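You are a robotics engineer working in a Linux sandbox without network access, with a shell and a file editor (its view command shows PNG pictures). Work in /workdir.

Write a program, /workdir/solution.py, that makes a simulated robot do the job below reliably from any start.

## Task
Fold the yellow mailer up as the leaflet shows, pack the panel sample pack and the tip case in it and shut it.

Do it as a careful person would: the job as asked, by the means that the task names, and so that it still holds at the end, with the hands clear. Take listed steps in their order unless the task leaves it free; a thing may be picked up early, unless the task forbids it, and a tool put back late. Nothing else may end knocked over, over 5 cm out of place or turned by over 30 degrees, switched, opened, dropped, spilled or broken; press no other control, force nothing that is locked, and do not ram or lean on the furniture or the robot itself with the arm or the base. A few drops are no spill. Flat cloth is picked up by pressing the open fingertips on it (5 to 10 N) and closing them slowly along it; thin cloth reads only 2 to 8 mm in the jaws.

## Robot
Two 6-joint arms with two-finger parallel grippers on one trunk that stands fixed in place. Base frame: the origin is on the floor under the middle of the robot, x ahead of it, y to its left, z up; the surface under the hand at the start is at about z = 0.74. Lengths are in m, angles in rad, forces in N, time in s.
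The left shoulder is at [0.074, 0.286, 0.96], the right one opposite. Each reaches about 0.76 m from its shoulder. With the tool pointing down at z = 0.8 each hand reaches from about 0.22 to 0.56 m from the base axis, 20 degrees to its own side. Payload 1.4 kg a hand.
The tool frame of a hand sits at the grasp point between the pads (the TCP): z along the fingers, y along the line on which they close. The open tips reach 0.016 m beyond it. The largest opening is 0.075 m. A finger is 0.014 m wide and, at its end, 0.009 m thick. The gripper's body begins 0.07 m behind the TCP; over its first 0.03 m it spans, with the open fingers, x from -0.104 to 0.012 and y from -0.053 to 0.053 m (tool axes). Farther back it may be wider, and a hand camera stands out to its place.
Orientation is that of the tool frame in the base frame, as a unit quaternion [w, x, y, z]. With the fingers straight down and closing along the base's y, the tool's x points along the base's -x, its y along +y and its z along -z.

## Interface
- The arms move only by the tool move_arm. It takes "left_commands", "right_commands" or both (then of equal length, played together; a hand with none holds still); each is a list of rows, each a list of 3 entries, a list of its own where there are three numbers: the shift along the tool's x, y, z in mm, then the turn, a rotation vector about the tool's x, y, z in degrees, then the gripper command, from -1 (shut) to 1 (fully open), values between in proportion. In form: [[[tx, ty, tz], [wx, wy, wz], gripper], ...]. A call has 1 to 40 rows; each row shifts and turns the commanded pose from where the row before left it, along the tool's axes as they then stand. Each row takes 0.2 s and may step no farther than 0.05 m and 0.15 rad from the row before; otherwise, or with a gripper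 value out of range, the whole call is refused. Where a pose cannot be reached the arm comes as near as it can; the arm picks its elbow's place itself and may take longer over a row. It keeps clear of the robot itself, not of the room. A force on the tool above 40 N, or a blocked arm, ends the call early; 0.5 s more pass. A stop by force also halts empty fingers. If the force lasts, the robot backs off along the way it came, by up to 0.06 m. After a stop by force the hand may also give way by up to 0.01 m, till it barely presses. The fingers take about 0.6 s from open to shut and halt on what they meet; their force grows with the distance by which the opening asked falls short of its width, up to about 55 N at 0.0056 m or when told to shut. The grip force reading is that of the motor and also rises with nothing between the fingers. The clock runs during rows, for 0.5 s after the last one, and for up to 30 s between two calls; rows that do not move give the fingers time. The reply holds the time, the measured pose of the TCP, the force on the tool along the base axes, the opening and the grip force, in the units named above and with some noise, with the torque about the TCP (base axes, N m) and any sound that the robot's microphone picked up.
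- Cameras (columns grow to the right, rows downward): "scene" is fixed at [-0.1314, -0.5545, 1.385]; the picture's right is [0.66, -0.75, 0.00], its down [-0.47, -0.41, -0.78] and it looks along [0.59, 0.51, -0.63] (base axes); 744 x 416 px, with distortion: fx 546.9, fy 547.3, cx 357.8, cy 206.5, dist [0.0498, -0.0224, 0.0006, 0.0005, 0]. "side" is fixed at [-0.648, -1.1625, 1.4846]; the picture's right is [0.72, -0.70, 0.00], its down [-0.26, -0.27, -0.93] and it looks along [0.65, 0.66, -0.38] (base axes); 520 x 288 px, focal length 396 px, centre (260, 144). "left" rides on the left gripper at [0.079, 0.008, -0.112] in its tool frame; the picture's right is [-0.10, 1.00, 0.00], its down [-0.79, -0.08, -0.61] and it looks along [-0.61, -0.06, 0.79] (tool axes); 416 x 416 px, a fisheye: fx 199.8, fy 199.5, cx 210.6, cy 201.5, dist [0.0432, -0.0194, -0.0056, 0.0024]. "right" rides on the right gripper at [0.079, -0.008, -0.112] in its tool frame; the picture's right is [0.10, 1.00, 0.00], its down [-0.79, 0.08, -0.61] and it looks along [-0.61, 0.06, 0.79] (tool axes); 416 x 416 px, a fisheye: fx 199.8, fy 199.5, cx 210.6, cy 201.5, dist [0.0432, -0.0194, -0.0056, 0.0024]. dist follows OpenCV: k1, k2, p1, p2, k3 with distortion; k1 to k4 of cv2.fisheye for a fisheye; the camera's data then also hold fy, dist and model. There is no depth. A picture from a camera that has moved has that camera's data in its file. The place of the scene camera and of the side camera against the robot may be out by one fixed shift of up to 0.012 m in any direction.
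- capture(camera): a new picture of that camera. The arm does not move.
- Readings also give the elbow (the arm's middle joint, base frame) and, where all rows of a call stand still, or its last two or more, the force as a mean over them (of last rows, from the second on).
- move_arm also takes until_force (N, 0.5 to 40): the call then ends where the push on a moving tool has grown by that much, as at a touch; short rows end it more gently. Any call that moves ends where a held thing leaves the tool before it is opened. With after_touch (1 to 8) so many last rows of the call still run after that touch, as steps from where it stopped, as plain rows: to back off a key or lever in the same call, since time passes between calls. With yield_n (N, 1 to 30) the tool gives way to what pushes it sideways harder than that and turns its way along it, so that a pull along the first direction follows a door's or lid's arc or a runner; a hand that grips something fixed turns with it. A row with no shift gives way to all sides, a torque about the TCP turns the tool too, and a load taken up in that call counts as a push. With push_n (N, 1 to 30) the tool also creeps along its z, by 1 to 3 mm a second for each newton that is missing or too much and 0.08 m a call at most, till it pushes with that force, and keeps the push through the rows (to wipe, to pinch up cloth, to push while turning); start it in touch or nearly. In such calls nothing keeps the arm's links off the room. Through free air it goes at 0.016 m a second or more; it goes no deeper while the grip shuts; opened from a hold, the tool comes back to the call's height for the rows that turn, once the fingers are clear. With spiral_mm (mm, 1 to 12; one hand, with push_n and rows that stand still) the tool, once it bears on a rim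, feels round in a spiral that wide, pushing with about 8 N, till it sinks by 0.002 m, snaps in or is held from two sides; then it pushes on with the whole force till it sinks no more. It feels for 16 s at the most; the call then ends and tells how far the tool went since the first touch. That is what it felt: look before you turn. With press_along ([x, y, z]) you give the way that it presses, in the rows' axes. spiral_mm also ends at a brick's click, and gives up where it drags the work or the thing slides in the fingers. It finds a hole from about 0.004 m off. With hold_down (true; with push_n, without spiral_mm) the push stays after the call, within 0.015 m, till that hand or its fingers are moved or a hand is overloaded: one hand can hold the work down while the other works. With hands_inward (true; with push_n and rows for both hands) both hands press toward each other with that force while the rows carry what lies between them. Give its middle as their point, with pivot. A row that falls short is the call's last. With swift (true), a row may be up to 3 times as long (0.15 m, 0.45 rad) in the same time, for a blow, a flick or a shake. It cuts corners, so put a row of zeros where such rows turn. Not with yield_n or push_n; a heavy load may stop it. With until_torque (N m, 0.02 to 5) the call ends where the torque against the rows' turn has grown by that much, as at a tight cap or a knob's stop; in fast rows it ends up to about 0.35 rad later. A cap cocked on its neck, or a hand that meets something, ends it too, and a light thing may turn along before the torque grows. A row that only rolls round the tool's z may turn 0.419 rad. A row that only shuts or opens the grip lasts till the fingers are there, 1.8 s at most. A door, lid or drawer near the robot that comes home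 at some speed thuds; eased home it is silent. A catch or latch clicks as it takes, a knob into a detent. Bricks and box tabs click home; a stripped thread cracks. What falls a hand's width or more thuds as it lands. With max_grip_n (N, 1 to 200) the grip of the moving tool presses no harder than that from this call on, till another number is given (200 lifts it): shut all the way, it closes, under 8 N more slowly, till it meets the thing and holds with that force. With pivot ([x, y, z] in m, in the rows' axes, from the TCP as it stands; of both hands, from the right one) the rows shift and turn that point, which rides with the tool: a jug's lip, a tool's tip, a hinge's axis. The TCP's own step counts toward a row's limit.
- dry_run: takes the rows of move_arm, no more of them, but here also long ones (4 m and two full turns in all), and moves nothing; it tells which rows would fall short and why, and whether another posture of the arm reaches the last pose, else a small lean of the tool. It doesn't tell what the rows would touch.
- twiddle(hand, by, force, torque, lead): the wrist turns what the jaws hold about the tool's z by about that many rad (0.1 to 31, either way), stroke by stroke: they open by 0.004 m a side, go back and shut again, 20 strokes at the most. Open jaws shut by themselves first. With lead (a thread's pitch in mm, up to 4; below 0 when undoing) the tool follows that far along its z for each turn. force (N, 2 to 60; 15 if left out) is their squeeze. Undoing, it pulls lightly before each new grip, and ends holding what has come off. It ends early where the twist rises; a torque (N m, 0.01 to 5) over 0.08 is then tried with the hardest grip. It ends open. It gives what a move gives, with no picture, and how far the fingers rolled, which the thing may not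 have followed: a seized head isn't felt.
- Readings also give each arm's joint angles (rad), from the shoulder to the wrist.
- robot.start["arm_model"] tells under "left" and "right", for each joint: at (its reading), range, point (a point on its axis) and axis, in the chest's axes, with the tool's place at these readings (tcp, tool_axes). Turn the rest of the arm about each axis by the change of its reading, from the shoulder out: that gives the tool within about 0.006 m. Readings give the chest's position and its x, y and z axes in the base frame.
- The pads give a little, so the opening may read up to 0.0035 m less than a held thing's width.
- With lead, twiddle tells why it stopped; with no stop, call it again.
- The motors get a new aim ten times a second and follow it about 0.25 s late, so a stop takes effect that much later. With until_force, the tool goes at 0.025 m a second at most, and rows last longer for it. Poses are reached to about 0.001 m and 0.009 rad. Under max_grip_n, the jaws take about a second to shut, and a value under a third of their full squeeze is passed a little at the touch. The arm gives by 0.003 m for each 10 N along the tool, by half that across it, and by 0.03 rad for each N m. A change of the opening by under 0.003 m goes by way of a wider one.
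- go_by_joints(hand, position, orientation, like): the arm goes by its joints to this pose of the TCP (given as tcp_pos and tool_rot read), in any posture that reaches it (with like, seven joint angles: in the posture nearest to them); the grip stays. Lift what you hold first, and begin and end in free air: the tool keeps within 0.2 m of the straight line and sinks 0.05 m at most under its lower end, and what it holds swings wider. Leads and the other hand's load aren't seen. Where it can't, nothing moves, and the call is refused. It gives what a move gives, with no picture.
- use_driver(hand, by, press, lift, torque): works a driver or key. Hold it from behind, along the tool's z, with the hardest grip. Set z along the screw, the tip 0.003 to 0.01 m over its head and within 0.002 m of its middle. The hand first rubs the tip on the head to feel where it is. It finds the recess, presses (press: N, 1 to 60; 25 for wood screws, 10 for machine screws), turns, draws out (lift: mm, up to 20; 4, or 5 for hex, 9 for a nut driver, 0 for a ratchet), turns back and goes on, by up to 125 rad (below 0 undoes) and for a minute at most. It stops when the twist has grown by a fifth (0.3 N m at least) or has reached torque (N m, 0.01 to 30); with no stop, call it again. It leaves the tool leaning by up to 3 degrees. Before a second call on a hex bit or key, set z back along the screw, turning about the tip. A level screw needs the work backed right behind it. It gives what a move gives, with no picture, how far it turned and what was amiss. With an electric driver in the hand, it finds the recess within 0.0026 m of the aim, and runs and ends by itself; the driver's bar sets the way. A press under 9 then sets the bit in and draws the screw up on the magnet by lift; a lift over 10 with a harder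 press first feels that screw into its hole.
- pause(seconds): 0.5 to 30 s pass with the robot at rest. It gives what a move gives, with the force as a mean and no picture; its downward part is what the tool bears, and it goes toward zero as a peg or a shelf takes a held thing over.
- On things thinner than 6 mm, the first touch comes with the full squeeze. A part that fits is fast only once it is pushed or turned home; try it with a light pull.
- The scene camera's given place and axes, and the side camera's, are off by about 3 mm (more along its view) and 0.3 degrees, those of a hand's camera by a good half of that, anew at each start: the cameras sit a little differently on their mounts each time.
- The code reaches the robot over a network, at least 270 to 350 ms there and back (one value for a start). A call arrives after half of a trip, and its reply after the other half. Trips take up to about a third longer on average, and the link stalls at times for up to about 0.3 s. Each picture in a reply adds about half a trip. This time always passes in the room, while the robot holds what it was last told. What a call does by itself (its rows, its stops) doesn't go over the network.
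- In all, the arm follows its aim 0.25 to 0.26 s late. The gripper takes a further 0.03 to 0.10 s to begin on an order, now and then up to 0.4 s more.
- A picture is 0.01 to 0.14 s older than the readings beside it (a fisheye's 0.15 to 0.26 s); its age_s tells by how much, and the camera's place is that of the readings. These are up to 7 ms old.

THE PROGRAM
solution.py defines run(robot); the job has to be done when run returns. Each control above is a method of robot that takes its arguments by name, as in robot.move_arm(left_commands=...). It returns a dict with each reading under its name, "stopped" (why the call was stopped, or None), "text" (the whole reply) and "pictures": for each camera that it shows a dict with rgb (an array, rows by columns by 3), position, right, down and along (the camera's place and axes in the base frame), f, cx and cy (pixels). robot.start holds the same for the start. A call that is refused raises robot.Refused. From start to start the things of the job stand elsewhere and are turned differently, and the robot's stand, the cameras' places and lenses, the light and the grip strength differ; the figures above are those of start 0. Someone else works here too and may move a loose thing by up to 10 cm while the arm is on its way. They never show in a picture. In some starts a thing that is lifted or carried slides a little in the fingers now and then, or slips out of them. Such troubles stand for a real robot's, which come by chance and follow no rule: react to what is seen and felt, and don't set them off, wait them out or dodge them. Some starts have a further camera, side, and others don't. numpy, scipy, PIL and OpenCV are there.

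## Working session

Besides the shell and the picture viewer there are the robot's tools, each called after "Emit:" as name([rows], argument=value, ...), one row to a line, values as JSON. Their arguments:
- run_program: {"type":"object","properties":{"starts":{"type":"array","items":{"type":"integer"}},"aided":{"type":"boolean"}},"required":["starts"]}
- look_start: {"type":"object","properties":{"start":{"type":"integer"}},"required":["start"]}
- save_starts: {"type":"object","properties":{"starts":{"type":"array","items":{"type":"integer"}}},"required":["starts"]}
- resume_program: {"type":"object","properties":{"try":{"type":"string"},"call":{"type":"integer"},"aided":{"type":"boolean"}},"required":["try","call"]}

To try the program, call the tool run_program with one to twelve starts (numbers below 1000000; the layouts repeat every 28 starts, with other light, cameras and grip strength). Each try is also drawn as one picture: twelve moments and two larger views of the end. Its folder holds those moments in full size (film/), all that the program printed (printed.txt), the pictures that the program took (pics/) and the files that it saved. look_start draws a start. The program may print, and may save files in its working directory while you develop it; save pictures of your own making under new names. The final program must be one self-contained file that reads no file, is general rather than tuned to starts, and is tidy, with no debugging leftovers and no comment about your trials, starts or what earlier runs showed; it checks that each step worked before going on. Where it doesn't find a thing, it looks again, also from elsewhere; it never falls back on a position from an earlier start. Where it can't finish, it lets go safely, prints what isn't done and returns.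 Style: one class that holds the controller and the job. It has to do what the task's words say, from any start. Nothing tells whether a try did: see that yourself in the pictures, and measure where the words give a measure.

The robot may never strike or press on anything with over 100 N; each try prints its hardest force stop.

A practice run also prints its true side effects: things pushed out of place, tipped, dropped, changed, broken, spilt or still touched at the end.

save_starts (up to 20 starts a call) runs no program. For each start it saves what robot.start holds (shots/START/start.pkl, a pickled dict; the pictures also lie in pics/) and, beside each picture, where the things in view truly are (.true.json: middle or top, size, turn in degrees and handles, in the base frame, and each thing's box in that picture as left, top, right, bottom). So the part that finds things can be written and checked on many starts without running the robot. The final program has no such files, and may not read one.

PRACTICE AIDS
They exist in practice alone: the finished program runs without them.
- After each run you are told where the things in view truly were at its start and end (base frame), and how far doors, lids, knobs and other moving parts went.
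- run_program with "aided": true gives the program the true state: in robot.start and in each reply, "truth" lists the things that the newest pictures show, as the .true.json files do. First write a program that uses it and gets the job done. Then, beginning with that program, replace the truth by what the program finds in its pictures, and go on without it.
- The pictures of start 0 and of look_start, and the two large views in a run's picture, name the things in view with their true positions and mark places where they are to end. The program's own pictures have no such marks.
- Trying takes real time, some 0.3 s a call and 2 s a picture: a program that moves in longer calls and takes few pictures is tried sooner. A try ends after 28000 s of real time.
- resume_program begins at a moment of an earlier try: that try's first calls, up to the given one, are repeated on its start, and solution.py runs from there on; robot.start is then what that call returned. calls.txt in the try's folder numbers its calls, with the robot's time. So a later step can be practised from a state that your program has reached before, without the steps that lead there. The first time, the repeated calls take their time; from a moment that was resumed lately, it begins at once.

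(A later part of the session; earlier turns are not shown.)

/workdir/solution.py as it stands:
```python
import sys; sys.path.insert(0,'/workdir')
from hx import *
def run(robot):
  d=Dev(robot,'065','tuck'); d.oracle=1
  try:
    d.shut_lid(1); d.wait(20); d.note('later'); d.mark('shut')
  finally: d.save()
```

Emit:
resume_program(try="065_start24", call=542, aided=true)

```text
start 24: the program ran to its end; ended at 1061 s after 24 calls; force stops 0; side effects: none; picture: runs/066_start24/film.png
truly, at the start (base frame, m): yellow mailer middle [0.398, -0.156, 0.741], turned -148.0 degrees; panel sample pack middle [0.55, 0.115, 0.749], turned 170.0 degrees; yellow mailer inside top [0.4, -0.159, 0.743], turned -148.0 degrees; tip case middle [0.737, -0.101, 0.748], turned 7.0 degrees; yellow mailer right back ear middle [0.35, -0.283, 0.741], turned to 0.0 degrees (shut 90.0, open 0.0); yellow mailer right outer wall middle [0.299, -0.219, 0.741], turned to -0.0 degrees (shut 90.0, open 0.0); yellow mailer right wall top middle [0.271, -0.236, 0.741], turned to 0.0 degrees (shut 90.0, open 0.0); yellow mailer right inner wall middle [0.243, -0.253, 0.741], turned to 0.0 degrees (shut 90.0, open 0.0); yellow mailer right lid wing middle [0.404, -0.349, 0.741], turned to 0.0 degrees (shut 90.0, open 0.0); yellow mailer back wall middle [0.443, -0.226, 0.741], turned to -0.0 degrees (shut 90.0, open 0.0); yellow mailer left front ear middle [0.446, -0.028, 0.741], turned to -0.0 degrees (shut 90.0, open 0.0); yellow mailer lid middle [0.487, -0.295, 0.741], turned to -0.0 degrees (shut 90.0, open 0.0); yellow mailer right front ear middle [0.263, -0.144, 0.741], turned to -0.0 degrees (shut 90.0, open 0.0); yellow mailer front wall middle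 [0.354, -0.085, 0.741], turned to 0.0 degrees (shut 90.0, open 0.0); brake nut middle [0.223, -0.407, 0.747], turned -135.0 degrees; driver card middle [0.297, -0.46, 0.76], turned -130.0 degrees
truly, at the end (base frame, m): yellow mailer middle [0.4, -0.19, 0.741], turned -76.0 degrees; panel sample pack middle [0.55, 0.115, 0.749], turned 170.0 degrees; yellow mailer inside top [0.404, -0.189, 0.743], turned -76.0 degrees; tip case middle [0.737, -0.101, 0.748], turned 7.0 degrees; yellow mailer tuck flap middle [0.356, -0.201, 0.861], turned to 52.0 degrees (shut 90.0, open 0.0); yellow mailer lid middle [0.419, -0.185, 0.834], turned to 56.8 degrees (shut 90.0, open 0.0); yellow mailer right lid wing middle [0.424, -0.26, 0.817], turned to 97.4 degrees (shut 90.0, open 0.0); yellow mailer right wall top middle [0.421, -0.272, 0.801], turned to 87.8 degrees (shut 90.0, open 0.0); yellow mailer front wall middle [0.346, -0.203, 0.771], turned to 85.9 degrees (shut 90.0, open 0.0); yellow mailer left lid wing middle [0.388, -0.118, 0.818], turned to 101.5 degrees (shut 90.0, open 0.0); yellow mailer right front ear middle [0.389, -0.28, 0.771], turned to 89.4 degrees (shut 90.0, open 0.0); yellow mailer left wall top middle [0.379, -0.107, 0.801], turned to 81.7 degrees (shut 90.0, open 0.0); yellow mailer right inner wall middle [0.42, -0.269, 0.772], turned to 91.5 degrees (shut 90.0, open 0.0); yellow mailer right outer wall middle [0.422, -0.275, 0.771], turned to 89.5 degrees (shut 90.0, open 0.0); yellow mailer right back ear middle [0.453, -0.264, 0.772], turned to 89.4 degrees (shut 90.0, open 0.0); yellow mailer back wall middle [0.455, -0.176, 0.771], turned to 83.6 degrees (shut 90.0, open 0.0)
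truly, parts that move: yellow mailer right back ear turns from 90 (shut) to 0 (open) degrees: 0 at the start, 0 to 0 on the way, 0 at the end; yellow mailer right outer wall turns from 90 (shut) to 0 (open) degrees: -0 at the start, -0 to -0 on the way, -0 at the end; yellow mailer right wall top turns from 90 (shut) to 0 (open) degrees: 0 at the start, 0 to 0 on the way, 0 at the end; yellow mailer right inner wall turns from 90 (shut) to 0 (open) degrees: 0 at the start, 0 to 0 on the way, 0 at the end; yellow mailer right lid wing turns from 90 (shut) to 0 (open) degrees: 0 at the start, 0 to 0 on the way, 0 at the end; yellow mailer back wall turns from 90 (shut) to 0 (open) degrees: -0 at the start, -0 to -0 on the way, -0 at the end; yellow mailer left front ear turns from 90 (shut) to 0 (open) degrees: -0 at the start, -0 to -0 on the way, -0 at the end; yellow mailer lid turns from 90 (shut) to 0 (open) degrees: -0 at the start, -0 to -0 on the way, -0 at the end
vee w35 g1 #551 tip[  8 -18 111] ln[31 -9] F[1 3 0] dB[0 6 0] tilt0 lid=59 tuck=86
lid60 w35 g1 #553 tip[  8 -24 100] ln[ 32 -17] F[0 3 1] dB[0 7 0] tilt0 lid=66
lid72 w38 g9 #555 tip[  5 -27  90] ln[ 35 -28] F[  5 -11  23] dB[0 7 0] tilt0 B=83 lid=70 F=86
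lid89 w63 g0 #557 tip[  7 -41  70] ln[ 31 -11] F[ 1 -1  4] dB[0 7 0] tilt0 lid=86 tuck=54
pressed w64 g0 #559 tip[  7 -42  63] ln[ 31 -11] F[ 1 -4 11] dB[0 7 0] tilt0 lid=92 tuck=29
85 w64 g0 #562 tip[  6 -41  82] ln[ 31 -11] F[ 1  1 -2] dB[0 7 0] tilt0 lid=80 tuck=50
free w63 g0 #564 tip[  6 -43 159] ln[ 31 -10] F[ 0  0 -2] dB[0 7 0] tilt0 lid=57 tuck=52
later #566 dB[0 7 0] tilt0 
== shut call 566 t 1060
```

```bash
cd /workdir && ls && wc -l src/*.py hx.py solution.py
```

```text
__pycache__
cal.pkl
cal1.py
cal2.py
cal3.py
cal4.py
cal6.pkl
cal_033_start18.pkl
cal_033_start9.pkl
cam.py
chk.py
d1.py
d2.py
d3.py
d4.py
d5.py
d6.py
d7.py
design.py
dev.py
e1.py
flat.py
geo.py
guard.py
guard2.py
hand.py
handv.py
hx.py
job.py
last.sh
lib0.py
mask1.py
mk.sh
mont.py
ov.py
pics
runs
shots
solution.py
src
start0
sv.py
t1.py
t2.py
t3.py
t4.py
t5.py
t6.py
tmpl.py
tmpl2.py
v
  142 src/a_head.py
  105 src/b_kin.py
   77 src/c_card.py
  154 src/d_cam.py
   90 src/e_move.py
  484 src/f_fold.py
    7 src/z_tail.py
  103 hx.py
    7 solution.py
 1169 total
```

```bash
cd /workdir && cat src/a_head.py src/b_kin.py src/c_card.py
```

```text
"""Fold a roll-end mailer, pack two items in it and shut it, with two arms.

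Lengths are in mm and angles in degrees unless a name says otherwise. The box frame sits
on the table under the middle of the mailer's floor, x to its right, y toward its lid.
The right hand works on the side x > 0 and the left hand on the side x < 0.
"""
import re
import time

import cv2
import numpy as np
from scipy import ndimage
from scipy.spatial.transform import Rotation

HAND = {-1: "left", 1: "right"}
END = {-1: "-", 1: "+"}
JOINTS = [0, 1, 3, 4, 5, 6]
UP = np.array([0.0, 0.0, 1.0])
TIP = 16.0
CARD = 2.7
TABLE_GUESS = 740.0


def mirrored(half):
    return half + [(-x, y) for x, y in half[::-1]]


# Panels of the flat blank: parent, direction away from the crease, place of the crease
# along that direction, outline. A name that ends in + or - tells the side of the box.
PANELS = {
    "floor": (None, (0, 0), 0, mirrored([(88.2, -54), (88.2, 54)])),
    "front": ("floor", (0, -1), 54, mirrored([(4, -102.5), (9, -106), (11, -112.4), (85, -112.4), (85, -54)])),
    "back": ("floor", (0, 1), 54, mirrored([(85, 54), (85, 113.1)])),
    "lid": ("back", (0, 1), 113.1, mirrored([(77, 113.1), (77, 217.6)])),
    "tuck": ("lid", (0, 1), 217.6,
             mirrored([(72, 217.6), (72, 251), (70.5, 259), (66.2, 265.4), (60, 269.7), (52, 271.2)])),
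}
EAR = [(85, 56.8), (131, 57), (134, 60), (134, 96.5), (110, 109.5), (85, 111)]
for _sign, _end in ((1, "+"), (-1, "-")):
    for _name, _parent, _crease, _outline in (
            ("front ear", "front", 85, [(x, -y) for x, y in EAR]),
            ("back ear", "back", 85, EAR),
            ("outer", "floor", 88.2, [(88.2, -55.3), (147.2, -55.3), (147.2, 55.3), (88.2, 55.3)]),
            ("top", "outer" + _end, 147.2, [(147.2, -51), (154.2, -51), (154.2, 51), (147.2, 51)]),
            ("inner", "top" + _end, 154.2,
             [(154.2, -51), (211, -48), (211, -38), (214, -36), (214, -20), (211, -18),
              (211, 18), (214, 20), (214, 36), (211, 38), (211, 48), (154.2, 51)]),
            ("wing", "lid", 77, [(77, 115.5), (95, 122.5), (105, 131), (115, 143), (126.3, 160),
                                 (126.3, 194.5), (77, 211.8)])):
        PANELS[_name + _end] = (_parent, (_sign, 0), _crease, [(_sign * x, y) for x, y in _outline])
INDEX = {name: i for i, name in enumerate(PANELS)}

# Layout of the estimated state: per arm, its joints' offsets, sags and gains and the errors
# of its foot and of its camera's mount; the error of the picture in hand; the box's x, y, z
# and yaw; the angle of every crease.
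ARM = {-1: slice(0, 30), 1: slice(30, 60)}
SHOT = slice(60, 66)
BOX = slice(66, 70)
FOLD = 70
ARM_SPREAD = ([.01, .015, .015, .035, .03, .04] + [1e-4, .0015, .004, .01, .006, 1e-4] + [.005, .005, .008, .012, .005, .002]
              + [9, 4, 4] + [.012] * 3 + [1.5] * 3 + [.003] * 3)
SHOT_SPREAD = [.6] * 3 + [.004] * 3


def turn(vector):
    """Rotation matrix of a rotation vector in radians."""
    angle = np.linalg.norm(vector)
    if angle < 1e-12:
        return np.eye(3)
    x, y, z = np.asarray(vector) / angle
    k = np.array([[0, -z, y], [z, 0, -x], [-y, x, 0]])
    return np.eye(3) + np.sin(angle) * k + (1 - np.cos(angle)) * k @ k


def turn_vector(rotation):
    return Rotation.from_matrix(rotation).as_rotvec()


def frame(rotation=np.eye(3), place=(0, 0, 0)):
    pose = np.eye(4)
    pose[:3, :3], pose[:3, 3] = rotation, place
    return pose


def inverse(pose):
    return frame(pose[:3, :3].T, -pose[:3, :3].T @ pose[:3, 3])


def apply(pose, points):
    return np.asarray(points, float) @ pose[:3, :3].T + pose[:3, 3]


def raised(pose, height):
    return frame(place=UP * height) @ pose


def planar(x, y, z, yaw):
    return frame(turn(UP * np.radians(yaw)), (x, y, z))


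def blend(a, b, share):
    rotation = a[:3, :3] @ turn(share * turn_vector(a[:3, :3].T @ b[:3, :3]))
    return frame(rotation, a[:3, 3] + share * (b[:3, 3] - a[:3, 3]))


def polar(angle):
    return np.array([np.cos(np.radians(angle)), np.sin(np.radians(angle))])


def wrap(angle):
    return (angle + 180) % 360 - 180


def tool(tip, facing, lean=(0, 0), across=0.0):
    """Pose of a hand that points down, with its fingertips at `tip`.

    `facing` is the heading of the side that carries the camera, `lean` tips the wrist toward
    (x, y) by that many degrees, and `across` moves the point meant along the jaws' line.
    """
    rotation = turn(np.cross(UP, np.radians([*lean, 0]))) @ turn(UP * np.radians(facing)) @ np.diag([1., -1, -1])
    return frame(rotation, np.asarray(tip, float) - rotation @ (0, across, TIP))


class Unfinished(Exception):
    """Raised where the job cannot go on."""


class MailerJob:
    def __init__(self, robot):
        self.robot = robot
        self.reading = robot.start
        self.arms = {side: self.read_arm(robot.start["arm_model"][name]) for side, name in HAND.items()}
        self.command = {side: self.forward(side, self.joints(side)) for side in HAND}
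        self.opening = {side: 75.0 for side in HAND}
        self.lead = {side: np.zeros(3) for side in HAND}
        self.mounts = {side: [] for side in HAND}
        self.state = np.zeros(FOLD + len(PANELS))
        self.state[BOX] = 350, 0, TABLE_GUESS, -90
        spread = ARM_SPREAD * 2 + SHOT_SPREAD + [100, 100, 8, 50] + [.3] * len(PANELS)
        self.cov = np.diag(np.square(spread))
        self.build_card_model()
        self.setup()

    # ------------------------------------------------------------------ kinematics

    def read_arm(self, model):
        chest = frame(np.array(self.reading["chest axes"]).T, np.array(self.reading["chest position"]) * 1000)
        axes = np.array(model["axis"])[JOINTS] @ chest[:3, :3].T
        hand = frame(Rotation.from_matrix(np.array(model["tool_axes"]).T).as_matrix(), np.array(model["tcp"]) * 1000)
        return {"zero": np.array(model["at"])[JOINTS], "range": np.array(model["range"])[JOINTS],
                "points": apply(chest, np.array(model["point"])[JOINTS] * 1000),
                "axes": axes / np.linalg.norm(axes, axis=1)[:, None], "hand": chest @ hand}

    def linkage(self, side, poses):
        """For any number of poses: the angles between the arm's links, and the places of its elbow and wrist."""
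        arm = self.arms[side]
        foot, shoulder, elbow, knuckle, cross, flange = arm["points"]
        wrist = flange + arm["axes"][5] * ((cross - flange) @ arm["axes"][5])
        upper, fore, last = (np.linalg.norm(v) for v in (elbow - shoulder, knuckle - elbow, wrist - knuckle))
        wrist = poses[..., :3, :3] @ apply(inverse(arm["hand"]), wrist) + poses[..., :3, 3]
        heading = np.arctan2(wrist[..., 1] - foot[1], wrist[..., 0] - foot[0])
        out = np.stack([np.cos(heading), np.sin(heading), 0 * heading], -1)
        left, pointing = np.cross(UP, out), poses[..., :3, 2]
        pitch = np.arctan2((pointing * out).sum(-1), -pointing[..., 2]) - np.pi / 2
        shoulder = foot + out * np.linalg.norm((shoulder - foot)[:2]) + UP * (shoulder - foot)[2]
        far = ((wrist - shoulder) * out).sum(-1) - last * np.cos(pitch)
        high = (wrist - shoulder)[..., 2] - last * np.sin(pitch)
        span = np.hypot(far, high)
        bend = np.arccos(np.clip((span ** 2 - upper ** 2 - fore ** 2) / (2 * upper * fore), -1, 1))
        rise = np.arctan2(high, far) + np.arctan2(fore * np.sin(bend), upper + fore * np.cos(bend))
        back = np.cross(left, pointing)
        roll = np.arctan2(-(poses[..., :3, 1] * back).sum(-1), (poses[..., :3, 0] * back).sum(-1))
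        angles = [heading, rise, bend, pitch - rise + bend, np.arcsin((pointing * left).sum(-1)), roll]
        elbow = shoulder + upper * (out * np.cos(rise)[..., None] + UP * np.sin(rise)[..., None])
        return np.stack(angles, -1), elbow, wrist

    def postures(self, side, poses):
        """Joint angles for any number of poses, whether or not they are within the joints' ranges."""
        arm = self.arms[side]
        if "signs" not in arm:
            arm["angles"] = self.linkage(side, arm["hand"])[0]
            nudged = np.array([self.forward(side, arm["zero"] + .02 * step) for step in np.eye(6)])
            arm["signs"] = np.sign(np.diag(self.linkage(side, nudged)[0] - arm["angles"]))
        return arm["zero"] + arm["signs"] * (self.linkage(side, poses)[0] - arm["angles"])

    def joints(self, side):
        return np.array(self.reading[HAND[side] + "_joint angles"])[JOINTS]

    def chain(self, side, joints):
        """Pose of the TCP, and the points and axes of the joints."""
        arm, pose, points, axes = self.arms[side], np.eye(4), [], []
        for point, axis, angle in zip(arm["points"], arm["axes"], joints - arm["zero"]):
            points.append(pose[:3, :3] @ point + pose[:3, 3])
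            axes.append(pose[:3, :3] @ axis)
            rotation = turn(axis * angle)
            pose = pose @ frame(rotation, point - rotation @ point)
        return pose @ arm["hand"], np.array(points), np.array(axes)

    def forward(self, side, joints):
        return self.chain(side, joints)[0]

    def solve(self, side, goal, joints, margin=0.03):
        """Joint angles nearest to a pose, and by how much (about mm) they miss it."""
        low, high = self.arms[side]["range"].T
        miss = np.inf
        for _ in range(40):
            pose, points, axes = self.chain(side, joints)
            error = np.r_[goal[:3, 3] - pose[:3, 3], 200 * turn_vector(goal[:3, :3] @ pose[:3, :3].T)]
            before, miss = miss, np.linalg.norm(error)
            if miss < 0.02 or abs(before - miss) < 0.01:
                break
            jacobian = np.vstack([np.cross(axes, pose[:3, 3] - points).T, 200 * axes.T])
            step = np.linalg.solve(jacobian.T @ jacobian + 30 * np.eye(6), jacobian.T @ error)
            joints = np.clip(joints + step * min(1, 0.4 / np.abs(step).max()), low + margin, high - margin)
        return joints, miss

    def weight_torques(self, side, joints):
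        pose, points, axes = self.chain(side, joints)
        middles = [(points[1] + points[2]) / 2, (points[2] + points[3]) / 2, (points[3] + points[4]) / 2,
                   points[5], apply(pose, (-44, 0, -90))]
        torques = np.zeros(6)
        for link, (mass, middle) in enumerate(zip((1.5, 1.0, .45, .4, .6), middles), 2):
            lever = (middle - points[:link]) / 1000
            torques[:link] -= 9.8 * mass * (axes[:link, 0] * lever[:, 1] - axes[:link, 1] * lever[:, 0])
        return torques

    def arm_errors(self, side, joints, torques, state):
        """By how much the joints truly stand beyond their readings, and how the arm's foot is displaced."""
        errors, foot = state[ARM[side]], self.arms[side]["points"][0]
        tilt = turn(errors[21:24])
        return (errors[:6] + errors[6:12] * torques + errors[12:18] * (joints - (.6 * side, .9, 1.4, 1, 1.57, 0)),
                frame(tilt, foot + errors[18:21] - tilt @ foot))

    def corrected(self, side, joints, torques, state):
        beyond, foot = self.arm_errors(side, joints, torques, state)
        return foot @ self.forward(side, joints + beyond)

    def true_pose(self, side):
        joints = self.joints(side)
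        return self.corrected(side, joints, self.weight_torques(side, joints), self.state)

    def box(self, state=None):
        return planar(*(self.state if state is None else state)[BOX])

    def where(self, side, across=0.0):
        """Place of the fingertips in the box frame."""
        return apply(inverse(self.box()) @ self.true_pose(side), (0, across, TIP))

    # ------------------------------------------------------------------ model of the card

    def build_card_model(self):
        """A map of the blank's panels, samples along their edges and samples of their faces."""
        self.panel_map = np.full((800, 900), -1, np.int16)
        for i, (_, _, _, outline) in enumerate(PANELS.values()):
            cv2.fillPoly(self.panel_map, [np.int32(np.round((np.array(outline) + (225, 120)) * 2))], i)
        outlines = [(i, panel[3]) for i, panel in enumerate(PANELS.values())]
        owners, points, normals = [], [], []
        for i, outline in outlines:
            corners = np.array(outline, float)
            spin = np.sign(cv2.contourArea(corners.astype("f4"), True))
            for a, b in zip(corners, np.roll(corners, -1, 0)):
                length = np.linalg.norm(b - a)
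                count = int(length / 6 + .3)
                for k in range(count):
                    owners.append(i)
                    points.append([*(a + (b - a) * (k + .5) / count), CARD / 2])
                    normals.append([spin * (b - a)[1] / length, -spin * (b - a)[0] / length, 0])
        cut = list(self.panel_at(np.array(points) + np.array(normals)) < 0)
        for x, outward in ((79.3, 1), (83.7, -1), (-79.3, -1), (-83.7, 1)):
            for y in (-35, -29, -23, 23, 29, 35):
                owners.append(0)
                points.append([x, y, CARD / 2])
                normals.append([outward, 0, 0])
                cut.append(True)
        self.edge_owner, self.edge_point = np.array(owners), np.array(points)
        self.edge_normal, self.edge_cut = np.array(normals, float), np.array(cut)
        self.edge_slot = (self.edge_owner == 0) & self.edge_cut & (np.abs(self.edge_point[:, 1]) < 40)
        grid = np.array([(x, y, CARD / 2) for x in np.arange(-204, 205, 17) for y in np.arange(-106, 270, 17)])
        self.face_point = grid[self.panel_at(grid) >= 0]
        self.face_owner = self.panel_at(self.face_point)

    def panel_at(self, flat):
        column, row = np.int32(np.round((np.clip(flat[..., :2], (-224, -119), (224, 279)) + (225, 120)) * 2)).T
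        return self.panel_map[row, column].T

    def panel_frames(self, state):
        """For each panel, the map from the flat blank to the box frame."""
        frames = [np.eye(4)]
        for (parent, way, crease, _), angle in zip(list(PANELS.values())[1:], state[FOLD + 1:]):
            rotation = turn(np.radians(angle) * np.array([way[1], -way[0], 0]))
            pivot = np.array([way[0] * crease, way[1] * crease, CARD / 2])
            frames.append(frames[INDEX[parent]] @ frame(rotation, pivot - rotation @ pivot))
        return np.array(frames)

    @staticmethod
    def folded(frames, owners, flat):
        return np.einsum("nij,nj->ni", frames[owners, :3, :3], flat) + frames[owners, :3, 3]

    def first_hit(self, frames, eye, points, skip):
        """Share of the way from the eye to each point at which the sight line meets card."""
        rotations = frames[:, :3, :3]
        eyes = np.einsum("pji,pj->pi", rotations, eye - frames[:, :3, 3])
        rays = np.einsum("pji,nj->pni", rotations, points - eye)
        share = (CARD / 2 - eyes[:, None, 2]) / (rays[..., 2] + 1e-9)
        panels = np.arange(len(frames))[:, None]
        meets = (self.panel_at(eyes[:, None] + share[..., None] * rays) == panels) & (share > 0) & (panels != skip)
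        return np.where(meets, share, np.inf).min(0)

    def angle(self, name):
        return self.state[FOLD + INDEX[name]]

    def loosen(self, index, spread, value=None):
        """Forget how well one entry of the state is known, and perhaps set it."""
        if value is not None:
            self.state[index] = value
            self.cov[index], self.cov[:, index] = 0, 0
        self.cov[index, index] += spread ** 2

    def expect(self, name, angle, spread):
        self.loosen(FOLD + INDEX[name], spread, angle)

    def box_may_have_moved(self, shift, yaw):
        for offset, spread in ((0, shift), (1, shift), (3, yaw)):
            self.loosen(BOX.start + offset, spread)
```

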